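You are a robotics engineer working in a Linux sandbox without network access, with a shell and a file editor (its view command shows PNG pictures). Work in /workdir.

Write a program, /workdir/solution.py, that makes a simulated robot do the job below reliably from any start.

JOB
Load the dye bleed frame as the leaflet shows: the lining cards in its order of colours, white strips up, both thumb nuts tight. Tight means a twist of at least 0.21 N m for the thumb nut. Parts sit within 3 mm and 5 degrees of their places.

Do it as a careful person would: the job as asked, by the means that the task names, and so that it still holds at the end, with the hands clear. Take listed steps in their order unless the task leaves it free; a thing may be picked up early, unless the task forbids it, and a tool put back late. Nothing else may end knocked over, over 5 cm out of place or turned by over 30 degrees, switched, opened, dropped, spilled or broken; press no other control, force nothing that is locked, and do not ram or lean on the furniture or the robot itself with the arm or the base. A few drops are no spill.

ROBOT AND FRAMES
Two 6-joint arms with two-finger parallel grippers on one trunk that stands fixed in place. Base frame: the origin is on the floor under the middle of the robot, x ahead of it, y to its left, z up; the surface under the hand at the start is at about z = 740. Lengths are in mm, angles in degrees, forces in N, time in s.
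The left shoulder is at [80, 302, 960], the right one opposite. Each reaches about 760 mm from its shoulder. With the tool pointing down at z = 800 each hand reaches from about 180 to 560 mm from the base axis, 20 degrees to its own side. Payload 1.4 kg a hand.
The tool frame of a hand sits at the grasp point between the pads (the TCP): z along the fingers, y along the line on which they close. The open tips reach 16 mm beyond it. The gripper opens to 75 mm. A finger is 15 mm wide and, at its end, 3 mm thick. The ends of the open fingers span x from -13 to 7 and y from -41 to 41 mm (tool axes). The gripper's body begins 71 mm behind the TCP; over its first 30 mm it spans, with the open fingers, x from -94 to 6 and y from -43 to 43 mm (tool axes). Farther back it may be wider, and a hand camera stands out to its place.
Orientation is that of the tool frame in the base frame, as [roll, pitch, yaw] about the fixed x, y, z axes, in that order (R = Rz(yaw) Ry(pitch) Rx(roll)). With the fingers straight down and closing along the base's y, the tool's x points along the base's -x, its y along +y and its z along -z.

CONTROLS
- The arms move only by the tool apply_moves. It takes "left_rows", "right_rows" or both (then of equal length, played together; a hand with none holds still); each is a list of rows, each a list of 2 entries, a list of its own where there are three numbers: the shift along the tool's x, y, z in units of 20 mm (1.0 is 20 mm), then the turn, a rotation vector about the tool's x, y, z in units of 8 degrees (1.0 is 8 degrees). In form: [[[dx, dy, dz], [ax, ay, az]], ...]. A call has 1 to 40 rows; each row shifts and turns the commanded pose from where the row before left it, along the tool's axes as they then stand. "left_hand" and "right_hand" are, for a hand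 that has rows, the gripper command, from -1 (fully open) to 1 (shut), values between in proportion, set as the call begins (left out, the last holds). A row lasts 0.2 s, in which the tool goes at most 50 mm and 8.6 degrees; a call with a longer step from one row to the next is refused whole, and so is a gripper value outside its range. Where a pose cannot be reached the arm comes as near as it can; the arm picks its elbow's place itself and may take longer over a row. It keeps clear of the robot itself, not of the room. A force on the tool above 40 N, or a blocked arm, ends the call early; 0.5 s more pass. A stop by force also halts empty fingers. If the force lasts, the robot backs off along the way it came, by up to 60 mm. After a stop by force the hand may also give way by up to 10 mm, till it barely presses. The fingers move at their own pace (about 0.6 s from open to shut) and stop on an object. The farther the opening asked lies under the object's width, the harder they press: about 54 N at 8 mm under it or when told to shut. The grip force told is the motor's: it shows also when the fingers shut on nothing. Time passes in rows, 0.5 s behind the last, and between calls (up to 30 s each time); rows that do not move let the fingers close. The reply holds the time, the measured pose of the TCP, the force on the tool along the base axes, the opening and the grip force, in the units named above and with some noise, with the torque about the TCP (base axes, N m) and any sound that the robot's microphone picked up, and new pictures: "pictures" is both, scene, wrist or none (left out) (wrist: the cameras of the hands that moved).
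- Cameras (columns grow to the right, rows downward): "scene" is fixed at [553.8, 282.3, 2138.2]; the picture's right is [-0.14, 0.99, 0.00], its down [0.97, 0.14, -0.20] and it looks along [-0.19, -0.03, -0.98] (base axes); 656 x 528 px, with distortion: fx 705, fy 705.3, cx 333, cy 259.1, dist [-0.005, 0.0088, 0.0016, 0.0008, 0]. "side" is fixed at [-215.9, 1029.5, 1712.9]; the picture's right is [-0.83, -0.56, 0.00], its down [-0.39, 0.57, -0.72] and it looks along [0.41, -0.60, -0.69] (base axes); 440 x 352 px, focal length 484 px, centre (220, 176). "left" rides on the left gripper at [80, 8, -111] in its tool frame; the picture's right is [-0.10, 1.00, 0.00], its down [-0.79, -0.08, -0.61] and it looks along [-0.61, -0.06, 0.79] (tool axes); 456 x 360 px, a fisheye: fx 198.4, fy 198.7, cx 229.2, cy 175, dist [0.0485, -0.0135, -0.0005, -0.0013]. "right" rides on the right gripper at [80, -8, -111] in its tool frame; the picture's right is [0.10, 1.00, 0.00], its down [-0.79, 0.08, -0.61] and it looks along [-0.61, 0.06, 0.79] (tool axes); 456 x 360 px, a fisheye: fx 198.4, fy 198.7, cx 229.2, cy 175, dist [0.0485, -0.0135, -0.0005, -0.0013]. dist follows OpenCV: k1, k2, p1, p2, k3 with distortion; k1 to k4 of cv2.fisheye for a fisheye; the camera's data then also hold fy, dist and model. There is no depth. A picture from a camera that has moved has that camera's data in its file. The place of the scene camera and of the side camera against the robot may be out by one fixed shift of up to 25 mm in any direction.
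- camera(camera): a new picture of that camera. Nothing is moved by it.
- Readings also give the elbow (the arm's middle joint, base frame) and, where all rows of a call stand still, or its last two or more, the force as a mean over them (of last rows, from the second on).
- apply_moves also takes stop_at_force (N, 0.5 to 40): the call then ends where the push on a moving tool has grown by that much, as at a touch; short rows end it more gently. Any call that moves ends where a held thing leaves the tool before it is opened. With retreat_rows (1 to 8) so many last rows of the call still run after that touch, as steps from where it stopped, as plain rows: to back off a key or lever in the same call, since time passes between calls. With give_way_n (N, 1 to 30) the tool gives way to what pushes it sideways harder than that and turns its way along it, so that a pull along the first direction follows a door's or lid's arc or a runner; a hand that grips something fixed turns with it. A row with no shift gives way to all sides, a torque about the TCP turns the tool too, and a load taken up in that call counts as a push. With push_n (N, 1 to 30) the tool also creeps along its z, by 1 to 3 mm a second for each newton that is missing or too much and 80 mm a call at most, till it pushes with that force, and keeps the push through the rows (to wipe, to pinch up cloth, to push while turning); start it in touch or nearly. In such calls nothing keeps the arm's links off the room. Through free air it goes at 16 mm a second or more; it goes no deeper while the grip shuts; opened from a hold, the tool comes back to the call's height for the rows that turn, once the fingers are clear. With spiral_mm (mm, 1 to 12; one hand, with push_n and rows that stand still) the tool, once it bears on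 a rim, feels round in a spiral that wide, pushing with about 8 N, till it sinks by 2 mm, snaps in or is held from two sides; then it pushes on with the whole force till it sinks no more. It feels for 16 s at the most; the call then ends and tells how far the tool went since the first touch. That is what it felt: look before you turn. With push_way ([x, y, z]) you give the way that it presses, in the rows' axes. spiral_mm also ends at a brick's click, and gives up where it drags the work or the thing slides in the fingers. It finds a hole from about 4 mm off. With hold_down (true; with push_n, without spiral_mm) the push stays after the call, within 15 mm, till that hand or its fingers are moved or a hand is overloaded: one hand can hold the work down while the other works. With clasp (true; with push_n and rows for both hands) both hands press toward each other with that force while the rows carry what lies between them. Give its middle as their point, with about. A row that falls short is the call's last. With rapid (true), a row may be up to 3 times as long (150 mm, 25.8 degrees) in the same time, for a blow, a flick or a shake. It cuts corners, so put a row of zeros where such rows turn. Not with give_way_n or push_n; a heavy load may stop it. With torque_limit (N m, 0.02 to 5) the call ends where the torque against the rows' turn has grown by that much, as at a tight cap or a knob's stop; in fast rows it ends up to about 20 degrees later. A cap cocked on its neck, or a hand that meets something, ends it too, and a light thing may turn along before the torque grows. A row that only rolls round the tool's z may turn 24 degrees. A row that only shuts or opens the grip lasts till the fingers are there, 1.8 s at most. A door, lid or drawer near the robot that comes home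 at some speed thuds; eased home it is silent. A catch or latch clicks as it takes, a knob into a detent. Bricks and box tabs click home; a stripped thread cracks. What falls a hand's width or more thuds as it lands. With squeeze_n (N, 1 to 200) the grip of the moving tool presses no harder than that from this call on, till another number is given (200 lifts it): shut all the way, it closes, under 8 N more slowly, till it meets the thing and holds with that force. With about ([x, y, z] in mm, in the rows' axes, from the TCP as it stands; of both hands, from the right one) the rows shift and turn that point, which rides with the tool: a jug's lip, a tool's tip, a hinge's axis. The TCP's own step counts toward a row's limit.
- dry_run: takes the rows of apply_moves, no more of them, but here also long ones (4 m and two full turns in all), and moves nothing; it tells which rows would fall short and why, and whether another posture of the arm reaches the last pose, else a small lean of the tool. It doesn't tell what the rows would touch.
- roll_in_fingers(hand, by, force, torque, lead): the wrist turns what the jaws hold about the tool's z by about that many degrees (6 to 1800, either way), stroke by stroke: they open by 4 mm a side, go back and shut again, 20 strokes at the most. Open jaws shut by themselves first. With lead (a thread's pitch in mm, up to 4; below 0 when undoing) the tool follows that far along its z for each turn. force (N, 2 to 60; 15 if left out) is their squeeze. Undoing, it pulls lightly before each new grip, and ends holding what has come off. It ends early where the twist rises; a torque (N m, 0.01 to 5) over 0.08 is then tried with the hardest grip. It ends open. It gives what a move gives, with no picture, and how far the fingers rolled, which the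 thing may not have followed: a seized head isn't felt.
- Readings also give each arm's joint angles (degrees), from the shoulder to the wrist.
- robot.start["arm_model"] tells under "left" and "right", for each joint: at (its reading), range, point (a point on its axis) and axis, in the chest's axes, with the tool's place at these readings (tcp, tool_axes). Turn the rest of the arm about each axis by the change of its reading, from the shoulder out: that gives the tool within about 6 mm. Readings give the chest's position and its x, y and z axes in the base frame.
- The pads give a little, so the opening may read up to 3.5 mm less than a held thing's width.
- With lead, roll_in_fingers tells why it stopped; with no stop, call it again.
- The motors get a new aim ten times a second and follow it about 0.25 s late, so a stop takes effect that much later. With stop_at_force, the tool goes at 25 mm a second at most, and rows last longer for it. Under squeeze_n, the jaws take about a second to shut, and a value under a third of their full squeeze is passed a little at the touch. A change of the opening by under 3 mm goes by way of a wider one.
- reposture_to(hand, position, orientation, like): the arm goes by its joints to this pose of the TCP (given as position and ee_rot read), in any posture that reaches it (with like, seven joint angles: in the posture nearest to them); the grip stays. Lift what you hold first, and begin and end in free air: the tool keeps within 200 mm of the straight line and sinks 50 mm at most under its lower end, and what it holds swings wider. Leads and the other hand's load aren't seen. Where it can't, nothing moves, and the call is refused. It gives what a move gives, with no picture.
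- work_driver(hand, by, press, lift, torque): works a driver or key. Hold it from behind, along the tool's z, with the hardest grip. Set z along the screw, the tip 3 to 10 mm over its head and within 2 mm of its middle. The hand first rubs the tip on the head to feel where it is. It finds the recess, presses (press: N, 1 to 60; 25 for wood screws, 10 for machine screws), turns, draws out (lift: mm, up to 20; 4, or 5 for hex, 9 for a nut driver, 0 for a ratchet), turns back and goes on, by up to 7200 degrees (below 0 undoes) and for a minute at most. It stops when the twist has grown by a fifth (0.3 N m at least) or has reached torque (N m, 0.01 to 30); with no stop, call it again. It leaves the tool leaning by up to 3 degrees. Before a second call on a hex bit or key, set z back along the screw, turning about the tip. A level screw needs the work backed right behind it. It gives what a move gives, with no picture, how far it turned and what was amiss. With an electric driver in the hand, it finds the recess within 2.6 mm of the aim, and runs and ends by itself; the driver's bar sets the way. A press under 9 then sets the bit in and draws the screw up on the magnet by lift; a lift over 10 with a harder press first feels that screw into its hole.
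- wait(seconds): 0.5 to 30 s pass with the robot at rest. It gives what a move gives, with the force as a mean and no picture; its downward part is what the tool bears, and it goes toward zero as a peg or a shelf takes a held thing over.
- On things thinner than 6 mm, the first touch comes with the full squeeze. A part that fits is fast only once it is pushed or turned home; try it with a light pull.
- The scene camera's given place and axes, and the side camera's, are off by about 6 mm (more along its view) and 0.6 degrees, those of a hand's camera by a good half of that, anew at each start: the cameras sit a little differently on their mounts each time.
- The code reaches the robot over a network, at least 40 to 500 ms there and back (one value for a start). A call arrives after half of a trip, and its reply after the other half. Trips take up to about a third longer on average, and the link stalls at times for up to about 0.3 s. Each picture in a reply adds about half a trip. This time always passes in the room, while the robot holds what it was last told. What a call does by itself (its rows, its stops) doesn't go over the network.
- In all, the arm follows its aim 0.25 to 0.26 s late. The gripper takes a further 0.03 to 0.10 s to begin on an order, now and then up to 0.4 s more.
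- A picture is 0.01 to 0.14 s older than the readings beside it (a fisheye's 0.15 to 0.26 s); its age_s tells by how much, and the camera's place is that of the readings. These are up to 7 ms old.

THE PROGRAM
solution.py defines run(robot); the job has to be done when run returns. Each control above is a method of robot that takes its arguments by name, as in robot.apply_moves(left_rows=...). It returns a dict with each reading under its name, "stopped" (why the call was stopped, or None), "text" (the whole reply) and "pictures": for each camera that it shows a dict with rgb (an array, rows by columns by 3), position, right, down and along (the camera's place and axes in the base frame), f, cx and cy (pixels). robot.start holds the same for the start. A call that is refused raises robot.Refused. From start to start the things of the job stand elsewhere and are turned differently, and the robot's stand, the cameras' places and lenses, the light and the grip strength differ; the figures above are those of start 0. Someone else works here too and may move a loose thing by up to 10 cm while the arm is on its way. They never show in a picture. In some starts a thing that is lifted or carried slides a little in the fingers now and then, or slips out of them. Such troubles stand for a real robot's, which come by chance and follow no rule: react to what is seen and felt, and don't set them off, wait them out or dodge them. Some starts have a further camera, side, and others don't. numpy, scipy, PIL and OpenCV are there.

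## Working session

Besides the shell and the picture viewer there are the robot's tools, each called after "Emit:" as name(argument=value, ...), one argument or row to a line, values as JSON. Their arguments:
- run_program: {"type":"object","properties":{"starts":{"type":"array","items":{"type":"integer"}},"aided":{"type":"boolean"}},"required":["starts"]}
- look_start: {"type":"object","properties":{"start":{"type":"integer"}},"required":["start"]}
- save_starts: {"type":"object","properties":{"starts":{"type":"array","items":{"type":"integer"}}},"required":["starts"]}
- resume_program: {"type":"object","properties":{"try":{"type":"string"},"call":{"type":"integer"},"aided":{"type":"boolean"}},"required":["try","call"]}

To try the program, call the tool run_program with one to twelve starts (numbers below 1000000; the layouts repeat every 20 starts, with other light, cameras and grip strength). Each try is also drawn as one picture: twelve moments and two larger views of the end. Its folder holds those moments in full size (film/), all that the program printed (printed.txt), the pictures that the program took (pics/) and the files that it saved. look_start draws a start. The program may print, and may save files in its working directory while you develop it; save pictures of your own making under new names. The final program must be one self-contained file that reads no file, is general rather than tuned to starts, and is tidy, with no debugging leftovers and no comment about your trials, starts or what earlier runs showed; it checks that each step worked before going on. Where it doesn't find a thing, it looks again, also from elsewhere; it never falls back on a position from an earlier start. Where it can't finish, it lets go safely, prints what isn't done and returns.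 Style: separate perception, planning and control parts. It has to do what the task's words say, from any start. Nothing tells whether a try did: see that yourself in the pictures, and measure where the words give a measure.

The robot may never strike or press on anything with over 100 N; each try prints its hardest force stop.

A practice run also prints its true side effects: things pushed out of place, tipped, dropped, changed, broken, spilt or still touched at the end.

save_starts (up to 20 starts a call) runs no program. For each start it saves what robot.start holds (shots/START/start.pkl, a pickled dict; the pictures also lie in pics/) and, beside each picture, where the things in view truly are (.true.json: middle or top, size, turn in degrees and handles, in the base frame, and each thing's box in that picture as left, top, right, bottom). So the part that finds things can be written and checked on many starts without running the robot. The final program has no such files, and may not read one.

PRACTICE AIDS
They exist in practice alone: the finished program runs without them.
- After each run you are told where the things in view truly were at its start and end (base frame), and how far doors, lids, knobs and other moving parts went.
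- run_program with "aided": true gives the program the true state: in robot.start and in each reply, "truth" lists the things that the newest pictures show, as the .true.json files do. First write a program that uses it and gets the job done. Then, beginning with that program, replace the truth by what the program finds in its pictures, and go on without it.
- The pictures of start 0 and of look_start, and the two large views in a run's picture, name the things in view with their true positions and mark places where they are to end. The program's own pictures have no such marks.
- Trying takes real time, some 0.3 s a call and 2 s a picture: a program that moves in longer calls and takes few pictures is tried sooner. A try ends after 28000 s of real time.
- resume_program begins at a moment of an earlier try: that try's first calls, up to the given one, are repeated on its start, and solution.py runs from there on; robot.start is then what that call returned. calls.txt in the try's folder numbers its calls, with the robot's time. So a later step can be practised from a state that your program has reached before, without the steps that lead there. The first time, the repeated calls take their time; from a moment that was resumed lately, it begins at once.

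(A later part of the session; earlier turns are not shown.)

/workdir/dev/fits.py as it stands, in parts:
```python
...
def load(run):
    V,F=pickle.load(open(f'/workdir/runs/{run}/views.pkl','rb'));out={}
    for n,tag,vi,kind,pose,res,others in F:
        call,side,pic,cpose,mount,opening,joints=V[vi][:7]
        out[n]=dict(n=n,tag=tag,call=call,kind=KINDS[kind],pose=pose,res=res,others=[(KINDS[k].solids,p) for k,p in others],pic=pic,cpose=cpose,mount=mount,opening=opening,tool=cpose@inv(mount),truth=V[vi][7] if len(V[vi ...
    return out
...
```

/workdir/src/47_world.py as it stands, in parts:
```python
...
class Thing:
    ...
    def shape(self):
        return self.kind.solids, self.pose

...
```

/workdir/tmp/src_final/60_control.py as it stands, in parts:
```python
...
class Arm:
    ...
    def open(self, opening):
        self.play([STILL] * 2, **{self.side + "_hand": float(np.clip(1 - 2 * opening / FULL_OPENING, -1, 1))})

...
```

Emit:
run_program(
  starts=[10000,10001,10002,10003,10004,10005,10006,10007,10008,10009],
)

```text
start 10000: the program ran to its end; ended at 1996 s after 1036 calls; force stops 0; side effects: none; picture: runs/052_start10000/film.png
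truly, at the start (base frame, mm): frame base middle [487.0, 319.0, 783.0], turned -13.0 degrees; red lining card middle [415.0, -114.0, 753.0], turned -87.0 degrees; acrylic plate middle [337.0, 471.0, 755.0], turned -69.0 degrees; green lining card middle [309.0, -9.0, 753.0], turned -87.0 degrees; acrylic plate middle [298.0, 573.0, 755.0], turned -69.0 degrees; yellow lining card middle [409.0, -4.0, 753.0], turned -87.0 degrees; acrylic plate middle [431.0, 506.0, 755.0], turned -69.0 degrees; acrylic plate middle [524.0, 541.0, 755.0], turned -69.0 degrees; purple lining card middle [315.0, -119.0, 753.0], turned -87.0 degrees; guide pin middle [322.0, 250.0, 774.0], turned -93.0 degrees; guide pin middle [320.0, 206.0, 774.0], turned -93.0 degrees; guide pin middle [317.0, 162.0, 774.0], turned -93.0 degrees; acrylic plate middle [392.0, 609.0, 755.0], turned -69.0 degrees; guide pin middle [314.0, 118.0, 774.0], turned -93.0 degrees; brass washer middle [273.0, 217.0, 753.0], turned -93.0 degrees; brass washer middle [270.0, 157.0, 753.0], turned -93.0 degrees
truly, at the end (base frame, mm): frame base middle [487.0, 319.0, 783.0], turned -14.0 degrees; red lining card middle [489.0, 317.0, 765.0], turned -14.0 degrees; acrylic plate middle [487.0, 317.0, 761.0], turned 166.0 degrees; green lining card middle [487.0, 318.0, 774.0], turned -14.0 degrees; acrylic plate middle [487.0, 318.0, 770.0], turned 166.0 degrees; yellow lining card middle [488.0, 318.0, 783.0], turned -14.0 degrees; acrylic plate middle [488.0, 317.0, 779.0], turned 166.0 degrees; acrylic plate middle [487.0, 318.0, 796.0], turned 166.0 degrees; purple lining card middle [488.0, 318.0, 792.0], turned -14.0 degrees; guide pin middle [453.0, 291.0, 774.0], turned 122.0 degrees; guide pin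 middle [469.0, 359.0, 774.0], turned -104.0 degrees; guide pin middle [505.0, 278.0, 774.0], turned 110.0 degrees; acrylic plate middle [487.0, 318.0, 788.0], turned 166.0 degrees; guide pin middle [522.0, 346.0, 774.0], turned 106.0 degrees; brass washer middle [446.0, 329.0, 809.0], turned -165.0 degrees; brass washer middle [529.0, 308.0, 809.0], turned 178.0 degrees
The frame is loaded and both thumb nuts are tight.

start 10001: the program ran to its end; ended at 2061 s after 1244 calls; force stops 0; side effects: none; picture: runs/052_start10001/film.png
truly, at the start (base frame, mm): frame base middle [560.0, 324.0, 783.0], turned 112.0 degrees; red lining card middle [505.0, -123.0, 753.0], turned -98.0 degrees; acrylic plate middle [398.0, 499.0, 755.0], turned -95.0 degrees; green lining card middle [421.0, 0.0, 753.0], turned -98.0 degrees; acrylic plate middle [407.0, 609.0, 755.0], turned -95.0 degrees; yellow lining card middle [520.0, -14.0, 753.0], turned -98.0 degrees; acrylic plate middle [498.0, 491.0, 755.0], turned -95.0 degrees; acrylic plate middle [598.0, 483.0, 755.0], turned -95.0 degrees; purple lining card middle [406.0, -109.0, 753.0], turned -98.0 degrees; guide pin middle [446.0, 326.0, 774.0], turned -102.0 degrees; guide pin middle [437.0, 283.0, 774.0], turned -102.0 degrees; guide pin middle [427.0, 240.0, 774.0], turned -102.0 degrees; acrylic plate middle [507.0, 601.0, 755.0], turned -95.0 degrees; guide pin middle [418.0, 198.0, 774.0], turned -102.0 degrees; brass washer middle [393.0, 301.0, 753.0], turned -102.0 degrees; brass washer middle [380.0, 243.0, 753.0], turned -102.0 degrees
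truly, at the end (base frame, mm): frame base middle [560.0, 324.0, 783.0], turned 111.0 degrees; acrylic plate middle [559.0, 324.0, 761.0], turned 111.0 degrees; green lining card middle [560.0, 325.0, 774.0], turned -69.0 degrees; acrylic plate middle [559.0, 324.0, 770.0], turned 111.0 degrees; yellow lining card middle [559.0, 325.0, 783.0], turned -69.0 degrees; acrylic plate middle [559.0, 324.0, 779.0], turned 111.0 degrees; acrylic plate middle [558.0, 324.0, 797.0], turned 111.0 degrees; guide pin middle [602.0, 311.0, 774.0], turned -144.0 degrees; guide pin middle [536.0, 286.0, 774.0], turned -164.0 degrees; guide pin middle [517.0, 336.0, 774.0], turned -144.0 degrees; acrylic plate middle [560.0, 325.0, 788.0], turned 111.0 degrees; guide pin middle [582.0, 362.0, 774.0], turned -99.0 degrees; brass washer middle [575.0, 284.0, 809.0], turned -99.0 degrees; brass washer middle [544.0, 364.0, 809.0], turned -69.0 degrees; pressure plate middle [559.0, 324.0, 803.0], turned -69.0 degrees; thumb nut middle [575.0, 284.0, 818.0], turned 52.0 degrees
The frame is loaded and both thumb nuts are tight.

start 10002: the program ran to its end; ended at 1576 s after 953 calls; force stops 0; side effects: none; picture: runs/052_start10002/film.png
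truly, at the start (base frame, mm): frame base middle [480.0, 274.0, 783.0], turned 40.0 degrees; red lining card middle [423.0, -126.0, 753.0], turned -86.0 degrees; acrylic plate middle [330.0, 432.0, 755.0], turned -87.0 degrees; green lining card middle [315.0, -23.0, 753.0], turned -86.0 degrees; acrylic plate middle [325.0, 542.0, 755.0], turned -87.0 degrees; yellow lining card middle [415.0, -17.0, 753.0], turned -86.0 degrees; acrylic plate middle [430.0, 437.0, 755.0], turned -87.0 degrees; acrylic plate middle [530.0, 442.0, 755.0], turned -87.0 degrees; purple lining card middle [323.0, -133.0, 753.0], turned -86.0 degrees; guide pin middle [339.0, 300.0, 774.0], turned -88.0 degrees; guide pin middle [341.0, 256.0, 774.0], turned -88.0 degrees; guide pin middle [342.0, 212.0, 774.0], turned -88.0 degrees; acrylic plate middle [425.0, 547.0, 755.0], turned -87.0 degrees; guide pin middle [344.0, 168.0, 774.0], turned -88.0 degrees; brass washer middle [293.0, 262.0, 753.0], turned -88.0 degrees; brass washer middle [295.0, 202.0, 753.0], turned -88.0 degrees
truly, at the end (base frame, mm): frame base middle [480.0, 274.0, 783.0], turned 39.0 degrees; red lining card middle [480.0, 274.0, 765.0], turned 40.0 degrees; acrylic plate middle [480.0, 274.0, 761.0], turned -140.0 degrees; green lining card middle [480.0, 275.0, 774.0], turned 40.0 degrees; acrylic plate middle [480.0, 274.0, 770.0], turned -140.0 degrees; yellow lining card middle [480.0, 275.0, 783.0], turned 39.0 degrees; acrylic plate middle [479.0, 275.0, 779.0], turned -140.0 degrees; acrylic plate middle [480.0, 274.0, 797.0], turned -141.0 degrees; purple lining card middle [480.0, 275.0, 792.0], turned 39.0 degrees; guide pin middle [479.0, 319.0, 774.0], turned -110.0 degrees; guide pin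 middle [524.0, 265.0, 774.0], turned 115.0 degrees; guide pin middle [437.0, 284.0, 774.0], turned -66.0 degrees; acrylic plate middle [480.0, 274.0, 788.0], turned -140.0 degrees; guide pin middle [482.0, 230.0, 774.0], turned -155.0 degrees; brass washer middle [513.0, 302.0, 809.0], turned 9.0 degrees; brass washer middle [447.0, 247.0, 809.0], turned -20.0 degrees
The frame is loaded and both thumb nuts are tight.

start 10003: the program ran to its end; ended at 1660 s after 992 calls; force stops 0; side effects: none; picture: runs/052_start10003/film.png
truly, at the start (base frame, mm): frame base middle [516.0, 321.0, 783.0], turned 104.0 degrees; red lining card middle [477.0, -133.0, 753.0], turned -93.0 degrees; acrylic plate middle [367.0, 543.0, 755.0], turned -103.0 degrees; green lining card middle [384.0, -17.0, 753.0], turned -93.0 degrees; acrylic plate middle [392.0, 650.0, 755.0], turned -103.0 degrees; yellow lining card middle [484.0, -23.0, 753.0], turned -93.0 degrees; acrylic plate middle [465.0, 520.0, 755.0], turned -103.0 degrees; acrylic plate middle [562.0, 498.0, 755.0], turned -103.0 degrees; purple lining card middle [377.0, -127.0, 753.0], turned -93.0 degrees; guide pin middle [400.0, 331.0, 774.0], turned -89.0 degrees; guide pin middle [401.0, 287.0, 774.0], turned -89.0 degrees; guide pin middle [401.0, 243.0, 774.0], turned -89.0 degrees; acrylic plate middle [490.0, 627.0, 755.0], turned -103.0 degrees; guide pin middle [402.0, 199.0, 774.0], turned -89.0 degrees; brass washer middle [354.0, 294.0, 753.0], turned -89.0 degrees; brass washer middle [355.0, 234.0, 753.0], turned -89.0 degrees
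truly, at the end (base frame, mm): frame base middle [516.0, 321.0, 783.0], turned 104.0 degrees; red lining card middle [517.0, 321.0, 765.0], turned -76.0 degrees; acrylic plate middle [515.0, 320.0, 761.0], turned 104.0 degrees; green lining card middle [516.0, 320.0, 774.0], turned -76.0 degrees; acrylic plate middle [516.0, 321.0, 779.0], turned 104.0 degrees; yellow lining card middle [515.0, 320.0, 783.0], turned -76.0 degrees; acrylic plate middle [515.0, 321.0, 770.0], turned 103.0 degrees; acrylic plate middle [514.0, 321.0, 788.0], turned 104.0 degrees; purple lining card middle [515.0, 321.0, 792.0], turned -76.0 degrees; guide pin middle [543.0, 355.0, 774.0], turned -91.0 degrees; guide pin middle [475.0, 339.0, 774.0], turned -136.0 degrees; guide pin middle [488.0, 287.0, 774.0], turned -17.0 degrees; acrylic plate middle [516.0, 321.0, 797.0], turned 103.0 degrees; guide pin middle [556.0, 303.0, 774.0], turned -32.0 degrees; brass washer middle [505.0, 363.0, 809.0], turned -76.0 degrees; brass washer middle [525.0, 279.0, 809.0], turned -106.0 degrees
The frame is loaded and both thumb nuts are tight.

start 10004: the program ran to its end; ended at 2012 s after 1328 calls; force stops 0; side effects: none; picture: runs/052_start10004/film.png
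truly, at the start (base frame, mm): frame base middle [598.0, 219.0, 783.0], turned -60.0 degrees; red lining card middle [495.0, -161.0, 753.0], turned -94.0 degrees; acrylic plate middle [379.0, 388.0, 755.0], turned -89.0 degrees; green lining card middle [404.0, -44.0, 753.0], turned -94.0 degrees; acrylic plate middle [378.0, 498.0, 755.0], turned -89.0 degrees; yellow lining card middle [503.0, -51.0, 753.0], turned -94.0 degrees; acrylic plate middle [479.0, 389.0, 755.0], turned -89.0 degrees; acrylic plate middle [579.0, 389.0, 755.0], turned -89.0 degrees; purple lining card middle [395.0, -154.0, 753.0], turned -94.0 degrees; guide pin middle [466.0, 214.0, 774.0], turned -92.0 degrees; guide pin middle [464.0, 170.0, 774.0], turned -92.0 degrees; guide pin middle [463.0, 126.0, 774.0], turned -92.0 degrees; acrylic plate middle [478.0, 499.0, 755.0], turned -89.0 degrees; guide pin middle [461.0, 82.0, 774.0], turned -92.0 degrees; brass washer middle [417.0, 179.0, 753.0], turned -92.0 degrees; brass washer middle [415.0, 119.0, 753.0], turned -92.0 degrees
truly, at the end (base frame, mm): frame base middle [598.0, 219.0, 783.0], turned -60.0 degrees; red lining card middle [598.0, 220.0, 765.0], turned 120.0 degrees; acrylic plate middle [598.0, 219.0, 761.0], turned 120.0 degrees; green lining card middle [599.0, 219.0, 774.0], turned -60.0 degrees; acrylic plate middle [598.0, 220.0, 770.0], turned 120.0 degrees; yellow lining card middle [598.0, 219.0, 783.0], turned -60.0 degrees; acrylic plate middle [598.0, 220.0, 779.0], turned 120.0 degrees; acrylic plate middle [597.0, 219.0, 797.0], turned 120.0 degrees; purple lining card middle [598.0, 219.0, 792.0], turned -60.0 degrees; guide pin middle [554.0, 225.0, 774.0], turned 75.0 degrees; guide pin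 middle [615.0, 260.0, 774.0], turned 0.0 degrees; guide pin middle [581.0, 178.0, 774.0], turned -2.0 degrees; acrylic plate middle [598.0, 219.0, 788.0], turned 120.0 degrees; guide pin middle [642.0, 213.0, 774.0], turned -77.0 degrees; brass washer middle [576.0, 256.0, 809.0], turned -91.0 degrees; brass washer middle [619.0, 181.0, 809.0], turned -98.0 degrees
Trouble: the fingers missed the thumb nut.
The frame is loaded and both thumb nuts are tight.

start 10005: the program ran to its end; ended at 1757 s after 1062 calls; force stops 0; side effects: none; picture: runs/052_start10005/film.png
truly, at the start (base frame, mm): frame base middle [473.0, 126.0, 783.0], turned -91.0 degrees; red lining card middle [378.0, -199.0, 753.0], turned -96.0 degrees; acrylic plate middle [305.0, 395.0, 755.0], turned -95.0 degrees; green lining card middle [291.0, -79.0, 753.0], turned -96.0 degrees; acrylic plate middle [315.0, 505.0, 755.0], turned -95.0 degrees; yellow lining card middle [390.0, -90.0, 753.0], turned -96.0 degrees; acrylic plate middle [404.0, 386.0, 755.0], turned -95.0 degrees; acrylic plate middle [504.0, 377.0, 755.0], turned -95.0 degrees; purple lining card middle [278.0, -188.0, 753.0], turned -96.0 degrees; guide pin middle [302.0, 250.0, 774.0], turned -89.0 degrees; guide pin middle [303.0, 206.0, 774.0], turned -89.0 degrees; guide pin middle [304.0, 162.0, 774.0], turned -89.0 degrees; acrylic plate middle [414.0, 496.0, 755.0], turned -95.0 degrees; guide pin middle [305.0, 118.0, 774.0], turned -89.0 degrees; brass washer middle [256.0, 213.0, 753.0], turned -89.0 degrees; brass washer middle [257.0, 153.0, 753.0], turned -89.0 degrees
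truly, at the end (base frame, mm): frame base middle [472.0, 126.0, 783.0], turned -92.0 degrees; red lining card middle [472.0, 126.0, 765.0], turned -91.0 degrees; acrylic plate middle [473.0, 126.0, 761.0], turned 89.0 degrees; green lining card middle [472.0, 125.0, 774.0], turned -91.0 degrees; acrylic plate middle [473.0, 126.0, 770.0], turned 89.0 degrees; yellow lining card middle [474.0, 126.0, 783.0], turned -91.0 degrees; acrylic plate middle [473.0, 126.0, 779.0], turned 89.0 degrees; acrylic plate middle [472.0, 127.0, 797.0], turned 89.0 degrees; purple lining card middle [473.0, 125.0, 792.0], turned -91.0 degrees; guide pin middle [438.0, 155.0, 774.0], turned 74.0 degrees; guide pin middle [508.0, 152.0, 774.0], turned 179.0 degrees; guide pin middle [437.0, 100.0, 774.0], turned -32.0 degrees; acrylic plate middle [474.0, 126.0, 788.0], turned 89.0 degrees; guide pin middle [507.0, 98.0, 774.0], turned 29.0 degrees; brass washer middle [474.0, 169.0, 809.0], turned -31.0 degrees; brass washer middle [471.0, 83.0, 809.0], turned 149.0 degrees
The frame is loaded and both thumb nuts are tight.

start 10006: the program ran to its end; ended at 2234 s after 1225 calls; force stops 0; side effects: none; picture: runs/052_start10006/film.png
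truly, at the start (base frame, mm): frame base middle [534.0, 281.0, 783.0], turned -39.0 degrees; red lining card middle [535.0, -137.0, 753.0], turned -90.0 degrees; acrylic plate middle [346.0, 543.0, 755.0], turned -104.0 degrees; green lining card middle [435.0, -27.0, 753.0], turned -90.0 degrees; acrylic plate middle [372.0, 649.0, 755.0], turned -104.0 degrees; yellow lining card middle [535.0, -27.0, 753.0], turned -90.0 degrees; acrylic plate middle [443.0, 519.0, 755.0], turned -104.0 degrees; acrylic plate middle [540.0, 495.0, 755.0], turned -104.0 degrees; purple lining card middle [435.0, -137.0, 753.0], turned -90.0 degrees; guide pin middle [411.0, 286.0, 774.0], turned -92.0 degrees; guide pin middle [409.0, 242.0, 774.0], turned -92.0 degrees; guide pin middle [408.0, 198.0, 774.0], turned -92.0 degrees; acrylic plate middle [469.0, 625.0, 755.0], turned -104.0 degrees; guide pin middle [407.0, 154.0, 774.0], turned -92.0 degrees; brass washer middle [363.0, 251.0, 753.0], turned -92.0 degrees; brass washer middle [361.0, 191.0, 753.0], turned -92.0 degrees
truly, at the end (base frame, mm): frame base middle [533.0, 281.0, 783.0], turned -39.0 degrees; red lining card middle [533.0, 282.0, 765.0], turned 141.0 degrees; acrylic plate middle [532.0, 281.0, 761.0], turned 141.0 degrees; green lining card middle [533.0, 282.0, 774.0], turned -39.0 degrees; acrylic plate middle [532.0, 281.0, 779.0], turned 141.0 degrees; yellow lining card middle [532.0, 282.0, 783.0], turned -39.0 degrees; acrylic plate middle [532.0, 281.0, 770.0], turned 141.0 degrees; acrylic plate middle [532.0, 281.0, 788.0], turned 141.0 degrees; purple lining card middle [532.0, 281.0, 792.0], turned -39.0 degrees; guide pin middle [490.0, 270.0, 774.0], turned 96.0 degrees; guide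 pin middle [534.0, 325.0, 774.0], turned -144.0 degrees; guide pin middle [532.0, 237.0, 774.0], turned 21.0 degrees; acrylic plate middle [532.0, 281.0, 797.0], turned 141.0 degrees; guide pin middle [576.0, 291.0, 774.0], turned -83.0 degrees; brass washer middle [499.0, 308.0, 809.0], turned -101.0 degrees; brass washer middle [566.0, 254.0, 809.0], turned -97.0 degrees
Trouble: the left arm was stopped: stopped in row 1 (left hand): the held thing left the tool; the commanded pose is now the measured one.
The frame is loaded and both thumb nuts are tight.

start 10007: the program ran to its end; ended at 2077 s after 1331 calls; force stops 0; side effects: none; picture: runs/052_start10007/film.png
truly, at the start (base frame, mm): frame base middle [601.0, 268.0, 783.0], turned 83.0 degrees; red lining card middle [479.0, -111.0, 753.0], turned -94.0 degrees; acrylic plate middle [413.0, 523.0, 755.0], turned -102.0 degrees; green lining card middle [387.0, 6.0, 753.0], turned -94.0 degrees; acrylic plate middle [435.0, 630.0, 755.0], turned -102.0 degrees; yellow lining card middle [487.0, -1.0, 753.0], turned -94.0 degrees; acrylic plate middle [511.0, 502.0, 755.0], turned -102.0 degrees; acrylic plate middle [609.0, 482.0, 755.0], turned -102.0 degrees; purple lining card middle [379.0, -103.0, 753.0], turned -94.0 degrees; guide pin middle [470.0, 278.0, 774.0], turned -87.0 degrees; guide pin middle [472.0, 234.0, 774.0], turned -87.0 degrees; guide pin middle [475.0, 190.0, 774.0], turned -87.0 degrees; acrylic plate middle [533.0, 610.0, 755.0], turned -102.0 degrees; guide pin middle [477.0, 146.0, 774.0], turned -87.0 degrees; brass washer middle [425.0, 239.0, 753.0], turned -87.0 degrees; brass washer middle [428.0, 179.0, 753.0], turned -87.0 degrees
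truly, at the end (base frame, mm): frame base middle [602.0, 268.0, 783.0], turned 82.0 degrees; red lining card middle [602.0, 269.0, 765.0], turned 82.0 degrees; acrylic plate middle [601.0, 269.0, 761.0], turned -98.0 degrees; green lining card middle [602.0, 268.0, 774.0], turned -97.0 degrees; acrylic plate middle [601.0, 269.0, 779.0], turned -98.0 degrees; yellow lining card middle [601.0, 268.0, 783.0], turned 82.0 degrees; acrylic plate middle [601.0, 269.0, 770.0], turned -98.0 degrees; acrylic plate middle [600.0, 269.0, 796.0], turned -97.0 degrees; purple lining card middle [603.0, 268.0, 792.0], turned 82.0 degrees; guide pin middle [570.0, 300.0, 774.0], turned -8.0 degrees; guide pin middle [640.0, 291.0, 774.0], turned -22.0 degrees; guide pin middle [563.0, 246.0, 774.0], turned -41.0 degrees; acrylic plate middle [601.0, 267.0, 788.0], turned -97.0 degrees; guide pin middle [633.0, 237.0, 774.0], turned -38.0 degrees; brass washer middle [607.0, 311.0, 809.0], turned -99.0 degrees; brass washer middle [595.0, 226.0, 809.0], turned -95.0 degrees
The frame is loaded and both thumb nuts are tight.

start 10008: the program ran to its end; ended at 1880 s after 1019 calls; force stops 0; side effects: none; picture: runs/052_start10008/film.png
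truly, at the start (base frame, mm): frame base middle [497.0, 118.0, 783.0], turned 78.0 degrees; red lining card middle [428.0, -169.0, 753.0], turned -98.0 degrees; acrylic plate middle [353.0, 461.0, 755.0], turned -86.0 degrees; green lining card middle [345.0, -46.0, 753.0], turned -98.0 degrees; acrylic plate middle [345.0, 571.0, 755.0], turned -86.0 degrees; yellow lining card middle [444.0, -60.0, 753.0], turned -98.0 degrees; acrylic plate middle [452.0, 468.0, 755.0], turned -86.0 degrees; acrylic plate middle [552.0, 475.0, 755.0], turned -86.0 degrees; purple lining card middle [329.0, -155.0, 753.0], turned -98.0 degrees; guide pin middle [393.0, 280.0, 774.0], turned -90.0 degrees; guide pin middle [393.0, 236.0, 774.0], turned -90.0 degrees; guide pin middle [393.0, 192.0, 774.0], turned -90.0 degrees; acrylic plate middle [444.0, 578.0, 755.0], turned -86.0 degrees; guide pin middle [393.0, 148.0, 774.0], turned -90.0 degrees; brass washer middle [346.0, 243.0, 753.0], turned -90.0 degrees; brass washer middle [346.0, 183.0, 753.0], turned -90.0 degrees
truly, at the end (base frame, mm): frame base middle [497.0, 119.0, 783.0], turned 78.0 degrees; red lining card middle [498.0, 119.0, 765.0], turned -102.0 degrees; acrylic plate middle [498.0, 119.0, 761.0], turned 78.0 degrees; green lining card middle [497.0, 119.0, 774.0], turned -102.0 degrees; acrylic plate middle [498.0, 119.0, 770.0], turned 78.0 degrees; yellow lining card middle [497.0, 119.0, 783.0], turned -102.0 degrees; acrylic plate middle [497.0, 119.0, 779.0], turned 78.0 degrees; acrylic plate middle [498.0, 118.0, 796.0], turned 78.0 degrees; purple lining card middle [496.0, 119.0, 792.0], turned -102.0 degrees; guide pin middle [469.0, 153.0, 774.0], turned -161.0 degrees; guide pin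 middle [537.0, 138.0, 774.0], turned -117.0 degrees; guide pin middle [457.0, 100.0, 774.0], turned -43.0 degrees; acrylic plate middle [496.0, 120.0, 788.0], turned 78.0 degrees; guide pin middle [526.0, 85.0, 774.0], turned -54.0 degrees; brass washer middle [506.0, 161.0, 809.0], turned -102.0 degrees; brass washer middle [488.0, 77.0, 809.0], turned -133.0 degrees
The frame is loaded and both thumb nuts are tight.

start 10009: the program ran to its end; ended at 2659 s after 1498 calls; force stops 0; side effects: none; picture: runs/052_start10009/film.png
truly, at the start (base frame, mm): frame base middle [596.0, 193.0, 783.0], turned 89.0 degrees; red lining card middle [493.0, -117.0, 753.0], turned -88.0 degrees; acrylic plate middle [441.0, 424.0, 755.0], turned -72.0 degrees; green lining card middle [388.0, -11.0, 753.0], turned -88.0 degrees; acrylic plate middle [408.0, 528.0, 755.0], turned -72.0 degrees; yellow lining card middle [488.0, -7.0, 753.0], turned -88.0 degrees; acrylic plate middle [536.0, 454.0, 755.0], turned -72.0 degrees; acrylic plate middle [632.0, 484.0, 755.0], turned -72.0 degrees; purple lining card middle [393.0, -121.0, 753.0], turned -88.0 degrees; guide pin middle [479.0, 299.0, 774.0], turned -87.0 degrees; guide pin middle [481.0, 256.0, 774.0], turned -87.0 degrees; guide pin middle [484.0, 212.0, 774.0], turned -87.0 degrees; acrylic plate middle [503.0, 559.0, 755.0], turned -72.0 degrees; guide pin middle [486.0, 168.0, 774.0], turned -87.0 degrees; brass washer middle [434.0, 261.0, 753.0], turned -87.0 degrees; brass washer middle [437.0, 201.0, 753.0], turned -87.0 degrees
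truly, at the end (base frame, mm): frame base middle [596.0, 193.0, 783.0], turned 89.0 degrees; red lining card middle [595.0, 194.0, 765.0], turned 89.0 degrees; acrylic plate middle [597.0, 192.0, 761.0], turned 88.0 degrees; green lining card middle [597.0, 193.0, 774.0], turned -91.0 degrees; acrylic plate middle [596.0, 193.0, 770.0], turned 89.0 degrees; yellow lining card middle [596.0, 194.0, 783.0], turned -91.0 degrees; acrylic plate middle [595.0, 193.0, 779.0], turned 89.0 degrees; acrylic plate middle [596.0, 193.0, 797.0], turned -91.0 degrees; purple lining card middle [596.0, 193.0, 792.0], turned -91.0 degrees; guide pin middle [562.0, 220.0, 774.0], turned 13.0 degrees; guide pin middle [631.0, 219.0, 774.0], turned -16.0 degrees; guide pin middle [561.0, 167.0, 774.0], turned -32.0 degrees; acrylic plate middle [596.0, 193.0, 788.0], turned 89.0 degrees; guide pin middle [630.0, 165.0, 774.0], turned -122.0 degrees; brass washer middle [597.0, 235.0, 809.0], turned -91.0 degrees; brass washer middle [595.0, 150.0, 809.0], turned -129.0 degrees
Trouble: the left arm was stopped: stopped in row 32 (left hand): the held thing left the tool; the commanded pose is now the measured one.
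Trouble: the top plate is not where it was.
The frame is loaded and both thumb nuts are tight.
```

```bash
cd /workdir && ls runs/052_start10009 runs/052_start10009/film | head -40; for d in runs/052_start1000*; do echo $d; cat $d/printed.txt; tail -n 3 $d/calls.txt | cut -c1-200; done; cmp solution.py <(cat tmp/src_final/*.py) && echo same
```

```text
runs/052_start10009:
calls.txt
film
film.png
pics
printed.txt
solution.py

runs/052_start10009/film:
00_0s.png
01_78s.png
02_133s.png
03_259s.png
04_502s.png
05_764s.png
06_944s.png
07_1246s.png
08_1710s.png
09_2214s.png
10_2457s.png
11_2659s.png
runs/052_start10000
The frame is loaded and both thumb nuts are tight.
1034 1989.7 s apply_moves
1035 1991.2 s apply_moves
1036 1995.8 s apply_moves
runs/052_start10001
The frame is loaded and both thumb nuts are tight.
1242 2052.7 s apply_moves
1243 2055.2 s apply_moves
1244 2061.0 s apply_moves
runs/052_start10002
The frame is loaded and both thumb nuts are tight.
951 1569.7 s apply_moves
952 1570.9 s apply_moves
953 1575.4 s apply_moves
runs/052_start10003
The frame is loaded and both thumb nuts are tight.
990 1654.8 s apply_moves
991 1656.0 s apply_moves
992 1660.3 s apply_moves
runs/052_start10004
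Trouble: the fingers missed the thumb nut.
The frame is loaded and both thumb nuts are tight.
1326 2005.3 s apply_moves
1327 2006.5 s apply_moves
1328 2011.5 s apply_moves
runs/052_start10005
The frame is loaded and both thumb nuts are tight.
1060 1750.7 s apply_moves
1061 1751.9 s apply_moves
1062 1756.5 s apply_moves
runs/052_start10006
Trouble: the left arm was stopped: stopped in row 1 (left hand): the held thing left the tool; the commanded pose is now the measured one.
The frame is loaded and both thumb nuts are tight.
1223 2225.5 s apply_moves
1224 2228.1 s apply_moves
1225 2233.9 s apply_moves
runs/052_start10007
The frame is loaded and both thumb nuts are tight.
1329 2070.1 s apply_moves
1330 2071.4 s apply_moves
1331 2076.3 s apply_moves
runs/052_start10008
The frame is loaded and both thumb nuts are tight.
1017 1873.6 s apply_moves
1018 1875.0 s apply_moves
1019 1880.0 s apply_moves
runs/052_start10009
Trouble: the left arm was stopped: stopped in row 32 (left hand): the held thing left the tool; the commanded pose is now the measured one.
Trouble: the top plate is not where it was.
The frame is loaded and both thumb nuts are tight.
1496 2650.3 s apply_moves
1497 2652.9 s apply_moves
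1498 2658.7 s apply_moves
same
```

View /workdir/runs/052_start10009/film.png

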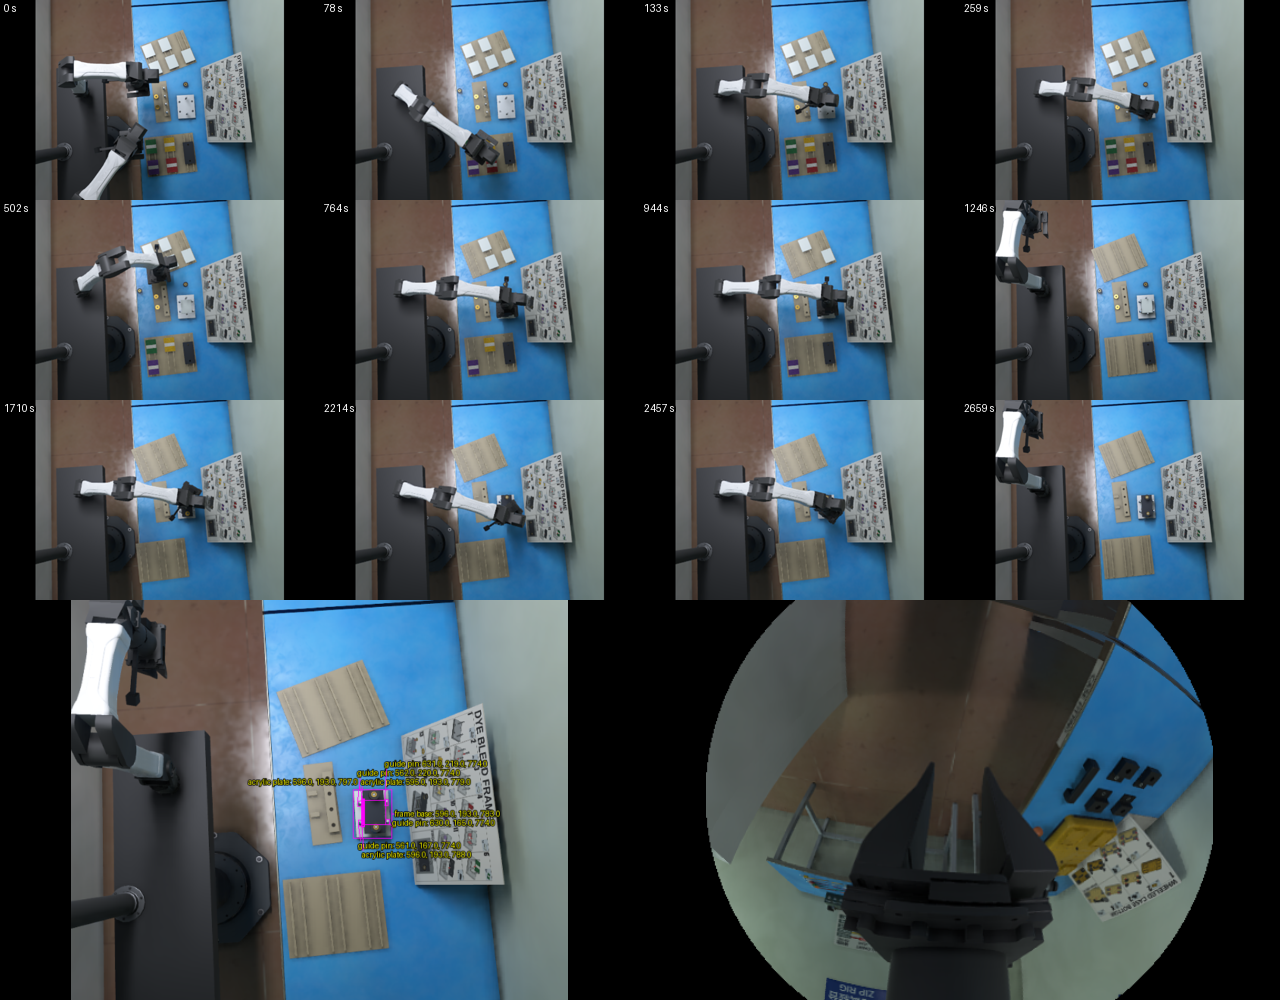

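View /workdir/runs/052_start10001/film.png

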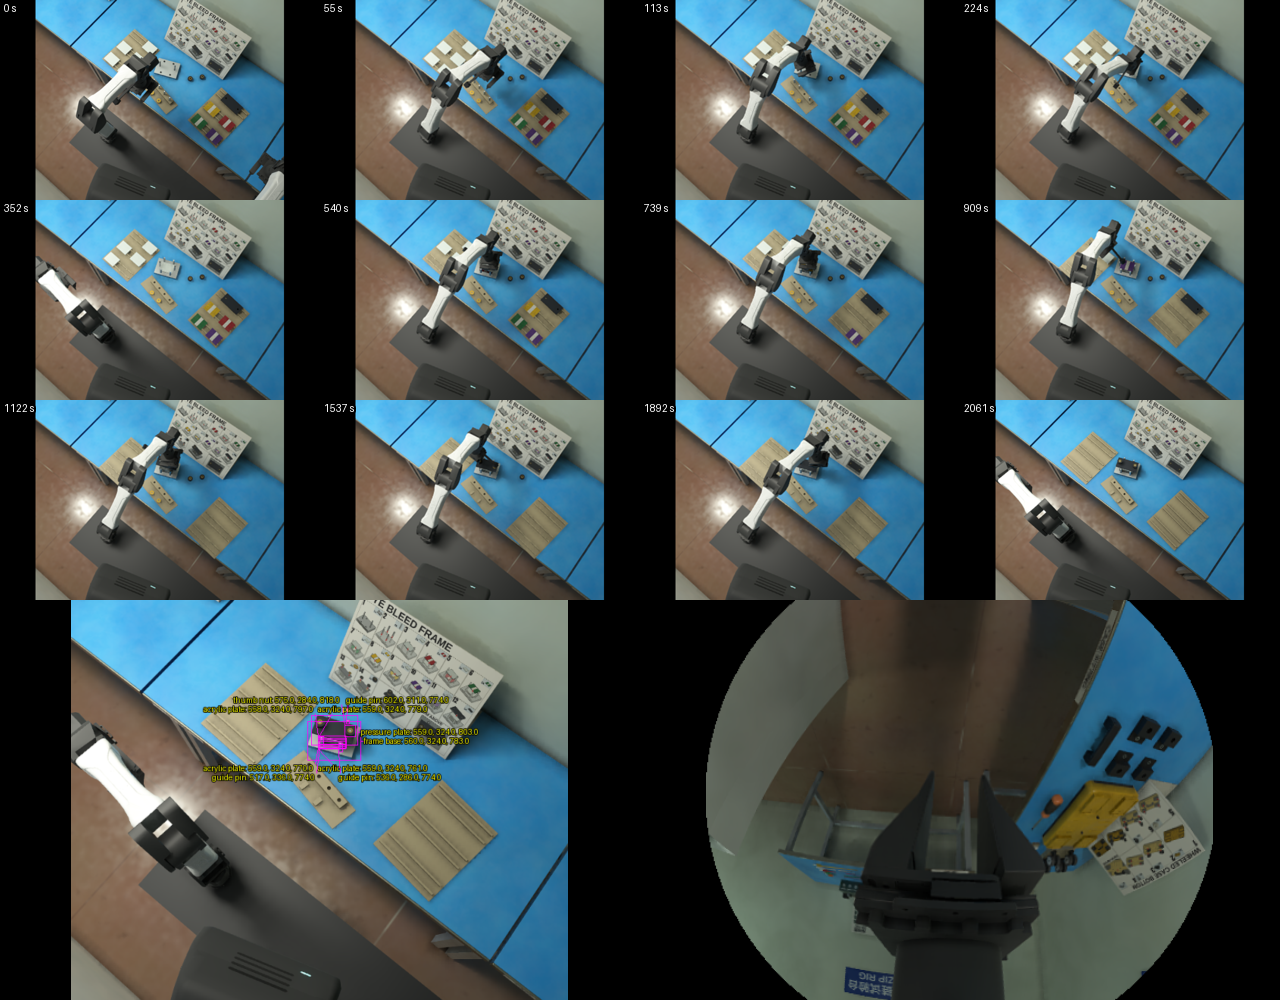

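```bash
cd /workdir && for s in 10004 10006 10009; do echo $s; ls runs/052_start$s/pics | wc -l; ls runs/052_start$s/pics | tail -n 12 | tr '\n' ' '; echo; grep -n -iE "stop|left the" runs/052_start$s/calls.txt | head -5; done; head -3 runs/052_start10006/calls.txt; cat runs/052_start10006/pics/$(ls runs/052_start10006/pics | grep json | tail -n 1) | head -c 700; grep -n "TIGHT\|TWIST" solution.py | head -20; sed -n 2180,2262p solution.py; sed -n 2640,2665p solution.py
```

```text
10004
596
921_left.json 921_left.png 936_left.json 936_left.png 947_left.json 947_left.png 958_left.json 958_left.png 969_left.json 969_left.png 981_left.json 981_left.png 
10006
560
914_left.json 914_left.png 930_left.json 930_left.png 945_left.json 945_left.png 960_left.json 960_left.png 976_left.json 976_left.png 992_left.json 992_left.png 
10009
660
962_left.json 962_left.png 969_left.json 969_left.png 972_left.json 972_left.png 974_left.json 974_left.png 985_left.json 985_left.png 991_left.json 991_left.png 
1 1.3 s apply_moves
2 2.7 s apply_moves
3 6.0 s apply_moves
{"position": [509.1, 209.3, 926.5], "right": [-0.996, -0.0645, 0.0622], "down": [0.0039, 0.662, 0.7495], "along": [-0.0896, 0.7466, -0.6591], "f": 198.4, "cx": 229.2, "cy": 175.0, "fy": 198.7, "dist": [0.0485, -0.0135, -0.0005, -0.0013], "model": "fisheye", "age_s": 0.186}2181:RISING_TWIST, FIRM_TWIST, TIGHT_TWIST = 0.17, 0.30, 0.46
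2231:        while yaw > self.last and twist < TIGHT_TWIST and firm_for < 40:
2233:            step = min(yaw - self.last, 2.5 if twist >= RISING_TWIST else 20.0 if is_near else 100.0)
2236:            firm_for = (firm_for + min(step, 2.5)) * (twist >= FIRM_TWIST)
2237:        eased = yaw + 2 * (twist > RISING_TWIST)
2240:        return yaw, twist >= TIGHT_TWIST or firm_for >= 40
2247:            yaw, is_firm = self.stroke(RISING_TWIST * was_firm)

RISING_TWIST, FIRM_TWIST, TIGHT_TWIST = 0.17, 0.30, 0.46
FREE_TURNING, MOST_STROKES = 1900.0, 70


class Screwing:
    """`nut` is the nut's pose as the hand last saw it; a stroke turns it from `first` to `last`."""

    def __init__(self, world, arm, slot):
        self.world, self.arm, self.slot = world, arm, slot
        self.deck, self.turned = world.base.pose, 0.0
        self.nut = self.deck @ slot.seat @ shift(z=5)
        cost, (self.grip, self.first, self.last) = plan_stroke(arm, self.nut, world)
        if cost == np.inf:
            raise Trouble("the thumb nut cannot be turned where it is")

    def tool(self, yaw, press=0.0):
        return self.nut @ shift(z=-press) @ turn(z=yaw) @ self.grip

    def swing(self, first, last, press=0.0):
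        yaws = np.linspace(first, last, int(abs(last - first) / 7.5) + 2)[1:]
        self.arm.trace([self.tool(yaw, press) for yaw in yaws])

    def left_to_go(self):
        return (inv(self.deck @ self.slot.seat) @ self.nut)[2, 3]

    def watch(self, view, expected):
        found = fit_seated(view, NUT, expected, [(SHANKS, self.deck)])
        if found.support > 0.3:
            self.nut = shift(*(found.pose - self.deck)[:3, 3]) @ self.deck

    def descend(self):
        """Brings the open fingers from above the nut to its sides."""
        view = self.arm.look()
        self.deck = self.world.locate_base(view, 120)
        self.nut = self.deck @ self.slot.seat @ shift(z=5)
        self.watch(view, self.deck @ self.slot.seat)
        self.arm.glide(self.tool(self.first, -18), 6)
        self.arm.glide(self.tool(self.first), 5, in_touch=True)

    def take_hold(self):
        self.watch(self.arm.look(), self.nut @ shift(z=-2))
        self.arm.settle(self.tool(self.first), inv(self.grip)[:3, 3], LOOSE, tries=4)
        self.arm.shut(HANDLING[NUT].squeeze)
        if not self.arm.holds(NUT):
            raise Trouble("the fingers missed the thumb nut")

    def stroke(self, twist):
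        """Turns the nut clockwise, the more slowly the more it resists, and lets go.
        Gives the turn at the end, and whether the nut was firm there."""
        yaw, firm_for = self.first, 0.0
        while yaw > self.last and twist < TIGHT_TWIST and firm_for < 40:
            is_near = self.left_to_go() < 4 or self.turned > FREE_TURNING
            step = min(yaw - self.last, 2.5 if twist >= RISING_TWIST else 20.0 if is_near else 100.0)
            self.swing(yaw, yaw - step, 2.0)
            yaw, twist, self.turned = yaw - step, self.arm.moment[2], self.turned + step
            firm_for = (firm_for + min(step, 2.5)) * (twist >= FIRM_TWIST)
        eased = yaw + 2 * (twist > RISING_TWIST)
        self.swing(eased, eased)
        self.arm.open(opening_for(NUT))
        return yaw, twist >= TIGHT_TWIST or firm_for >= 40

    def tighten(self):
        """Goes on until the nut is firm in two strokes running."""
        was_firm = False
        for _ in range(MOST_STROKES):
            self.take_hold()
            yaw, is_firm = self.stroke(RISING_TWIST * was_firm)
            if was_firm and is_firm:
                self.arm.rise(25)
                if self.left_to_go() > 6:
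                    raise Trouble("the thumb nut jams above its seat")
                return
            was_firm = is_firm
            self.swing(yaw, self.first)
        raise Trouble("the thumb nut does not get tight")


# ======================================================================================
# Control: the job, step by step.
# ======================================================================================

AIM_BIASES = {PIN: 0.3, NUT: -0.5}
        world = self.world
        for _ in range(4):
            _, placement = plan_filling(arm, slot, arm.load.pose, world, Obstacles(world.shapes()))
            if not placement:
                break
            insertion = Insertion(world, arm, slot, placement, bias)
            planned = insertion.tool(insertion.clear_height)
            self.go(arm, raised(arm, arm.calibration.joints(planned), 27 if slot.kind is PIN else 12))
            insertion.watch(120, clear=True)
            now = insertion.tool(insertion.clear_height)
            if norm(as_step(inv(planned) @ now)) < 10 and joint_margin(arm.calibration.joints(now)) > 1:
                return insertion
        return None

    def tighten(self, slot):
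        arm = self.builder
        screwing = Screwing(self.world, arm, slot)
        arm.open(opening_for(NUT))
        self.go(arm, arm.calibration.joints(screwing.tool(screwing.first, -25)))
        screwing.descend()
        screwing.tighten()

    # ---- the whole

    def lift_clear(self, arm):
        """Frees a hand from whatever it was at, keeping what it holds well."""
```

```bash
cd /workdir && cat > tmp/endcheck.py <<'E'
import sys,glob,json,os,numpy as np,cv2
sys.path.insert(0,'/workdir')
bases={10000:(487,319),10001:(560,324),10002:(480,274),10003:(516,321),10004:(598,219),10005:(472,126),10006:(533,281),10007:(602,268),10008:(497,119),10009:(596,193)}
tiles=[]
for s,(x,y) in bases.items():
    d=f'runs/052_start{s}'
    fs=sorted(glob.glob(d+'/pics/*.png'),key=lambda f:int(os.path.basename(f).split('_')[0]))
    hand=[f for f in fs if 'left' in f or 'right' in f]
    print(s,[os.path.basename(f) for f in fs[-3:]])
    row=[]
    # last picture of a hand, and last scene frame
    im=cv2.imread(hand[-1]); row.append(cv2.resize(im[40:320,88:368],(300,300),interpolation=cv2.INTER_CUBIC))
    sc=[f for f in fs if 'scene' in f][-1]; c=json.load(open(sc[:-4]+'.json'))
    p=np.array([x,y,800.])-c['position']; z=p@c['along']; u=c['cx']+c['f']*(p@c['right'])/z; v=c['cy']+c['f']*(p@c['down'])/z
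    fin=cv2.imread(sorted(glob.glob(d+'/film/*.png'))[-1]); k=fin.shape[1]/cv2.imread(sc).shape[1]
    crop=cv2.getRectSubPix(fin,(int(110*k),int(110*k)),(u*k,v*k)); row.append(cv2.resize(crop,(300,300),interpolation=cv2.INTER_CUBIC))
    t=np.vstack(row); cv2.putText(t,str(s),(4,18),0,0.6,(0,255,255),2); tiles.append(t)
cv2.imwrite('tmp/end_052.png',np.vstack([np.hstack(tiles[:5]),np.hstack(tiles[5:])]))
E
python3 tmp/endcheck.py
for s in 10004 10006 10009; do echo $s; ls runs/052_start$s/pics | grep scene.png | sort -n | tr '\n' ' '; echo; done; ls runs/052_start10006/film
```

```text
10000 ['1084_left.png', '1087_left.png', '1094_left.png']
10001 ['1296_scene.png', '1298_right.png', '1301_right.png']
10002 ['998_left.png', '1001_left.png', '1008_left.png']
10003 ['1035_left.png', '1038_left.png', '1046_left.png']
10004 ['1358_left.png', '1361_left.png', '1387_left.png']
10005 ['1089_left.png', '1092_left.png', '1117_left.png']
10006 ['1277_scene.png', '1279_right.png', '1282_right.png']
10007 ['1374_left.png', '1377_left.png', '1387_left.png']
10008 ['1064_left.png', '1068_left.png', '1078_left.png']
10009 ['1551_scene.png', '1553_right.png', '1556_right.png']
10004
000_scene.png 007_scene.png 775_scene.png 
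10006
000_scene.png 007_scene.png 403_scene.png 1277_scene.png 
10009
000_scene.png 007_scene.png 277_scene.png 751_scene.png 1537_scene.png 1551_scene.png 
00_0s.png
01_53s.png
02_140s.png
03_222s.png
04_344s.png
05_529s.png
06_795s.png
07_983s.png
08_1208s.png
09_1486s.png
10_2034s.png
11_2234s.png
```

View /workdir/tmp/end_052.png

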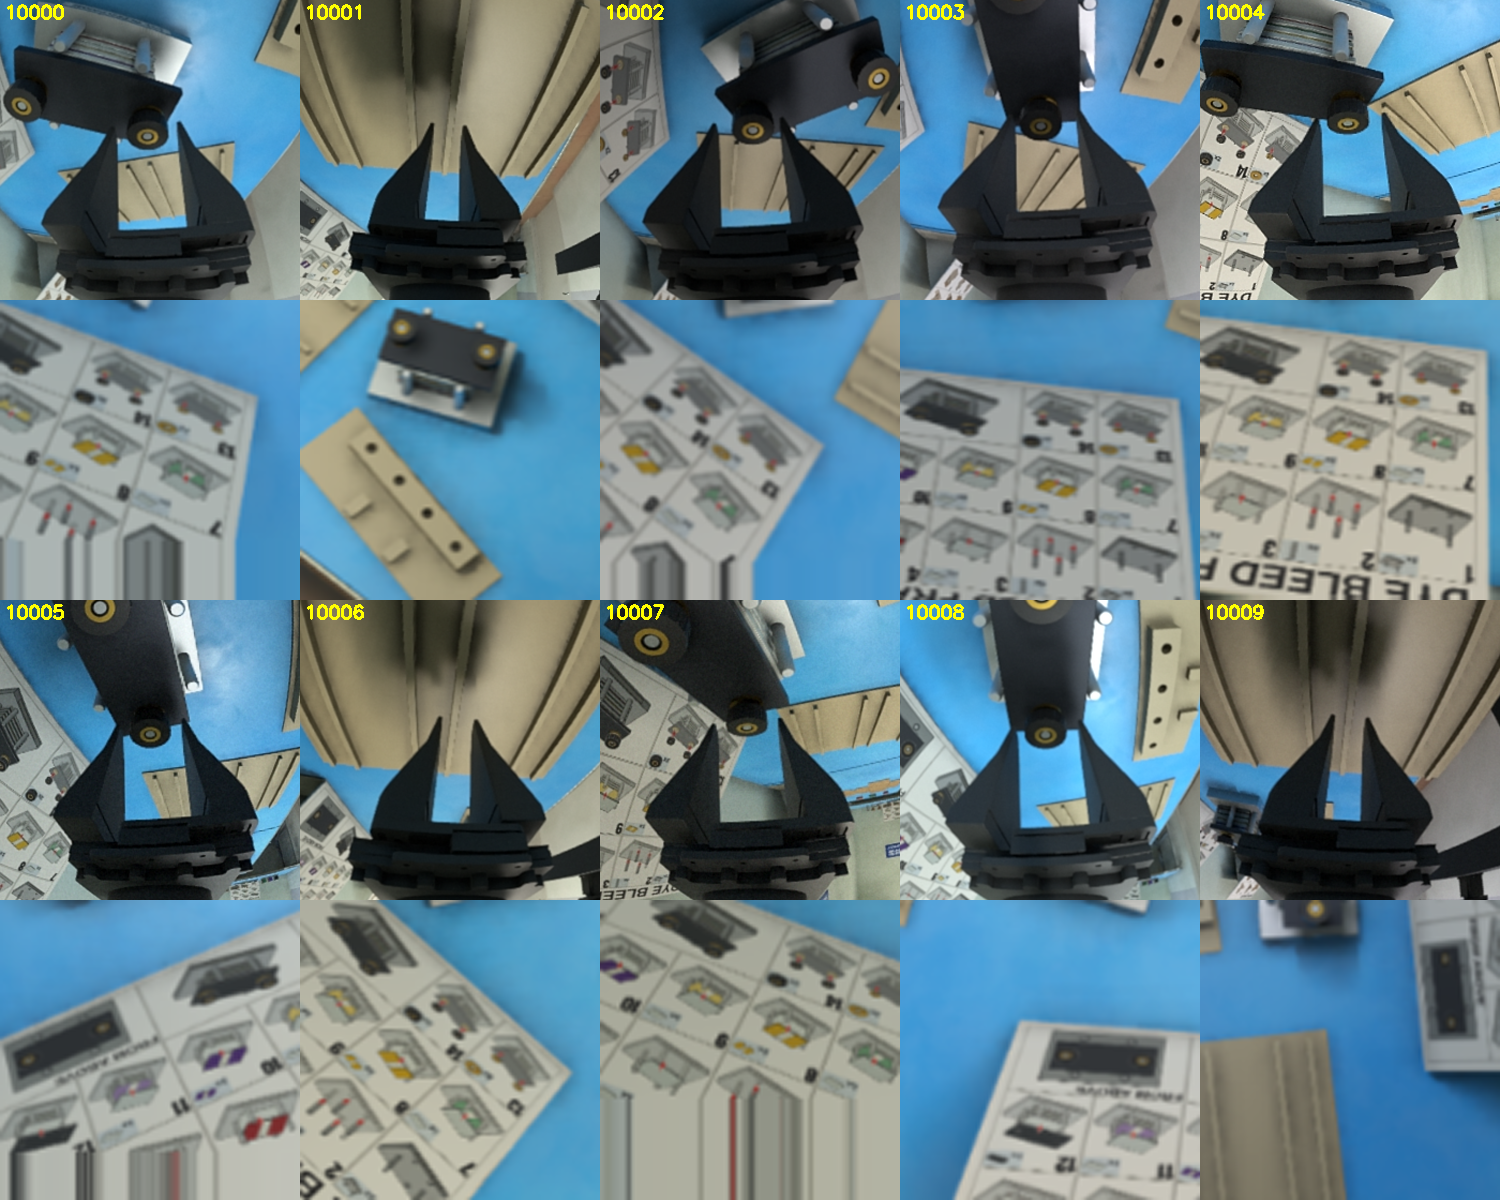

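```bash
cd /workdir && cat > tmp/endcheck.py <<'E'
import sys,glob,json,os,numpy as np,cv2
tiles=[]
num=lambda f:int(os.path.basename(f).split('_')[0])
for s in range(10000,10010):
    d=f'runs/052_start{s}'
    fs=sorted(glob.glob(d+'/pics/*left.png'),key=num)
    im=cv2.imread(fs[-2]); a=cv2.resize(im[0:220,68:388],(320,220),interpolation=cv2.INTER_CUBIC)
    fin=cv2.imread(sorted(glob.glob(d+'/film/*.png'))[-1]); b=cv2.resize(fin,(320,258),interpolation=cv2.INTER_AREA)
    t=np.vstack([a,b]); cv2.putText(t,str(s),(4,18),0,0.6,(0,255,255),2); tiles.append(t)
cv2.imwrite('tmp/end_052.png',np.vstack([np.hstack(tiles[:5]),np.hstack(tiles[5:])]))
rows=[]
for s,n in((10006,403),(10009,277),(10009,751),(10004,775)):
    d=f'runs/052_start{s}'
    fs=[f for f in sorted(glob.glob(d+'/pics/*.png'),key=num) if num(f)<n and 'scene' not in f and 'side' not in f][-2:]
    ims=[cv2.resize(cv2.imread(f),(400,316)) for f in fs]+[cv2.resize(cv2.imread(f'{d}/pics/{n}_scene.png'),(393,316))]
    r=np.hstack(ims); cv2.putText(r,f'{s} {[num(f) for f in fs]} {n}',(4,18),0,0.6,(0,255,255),2); rows.append(r)
cv2.imwrite('tmp/slips_052.png',np.vstack(rows))
E
python3 tmp/endcheck.py
```

```text
(no output)
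```

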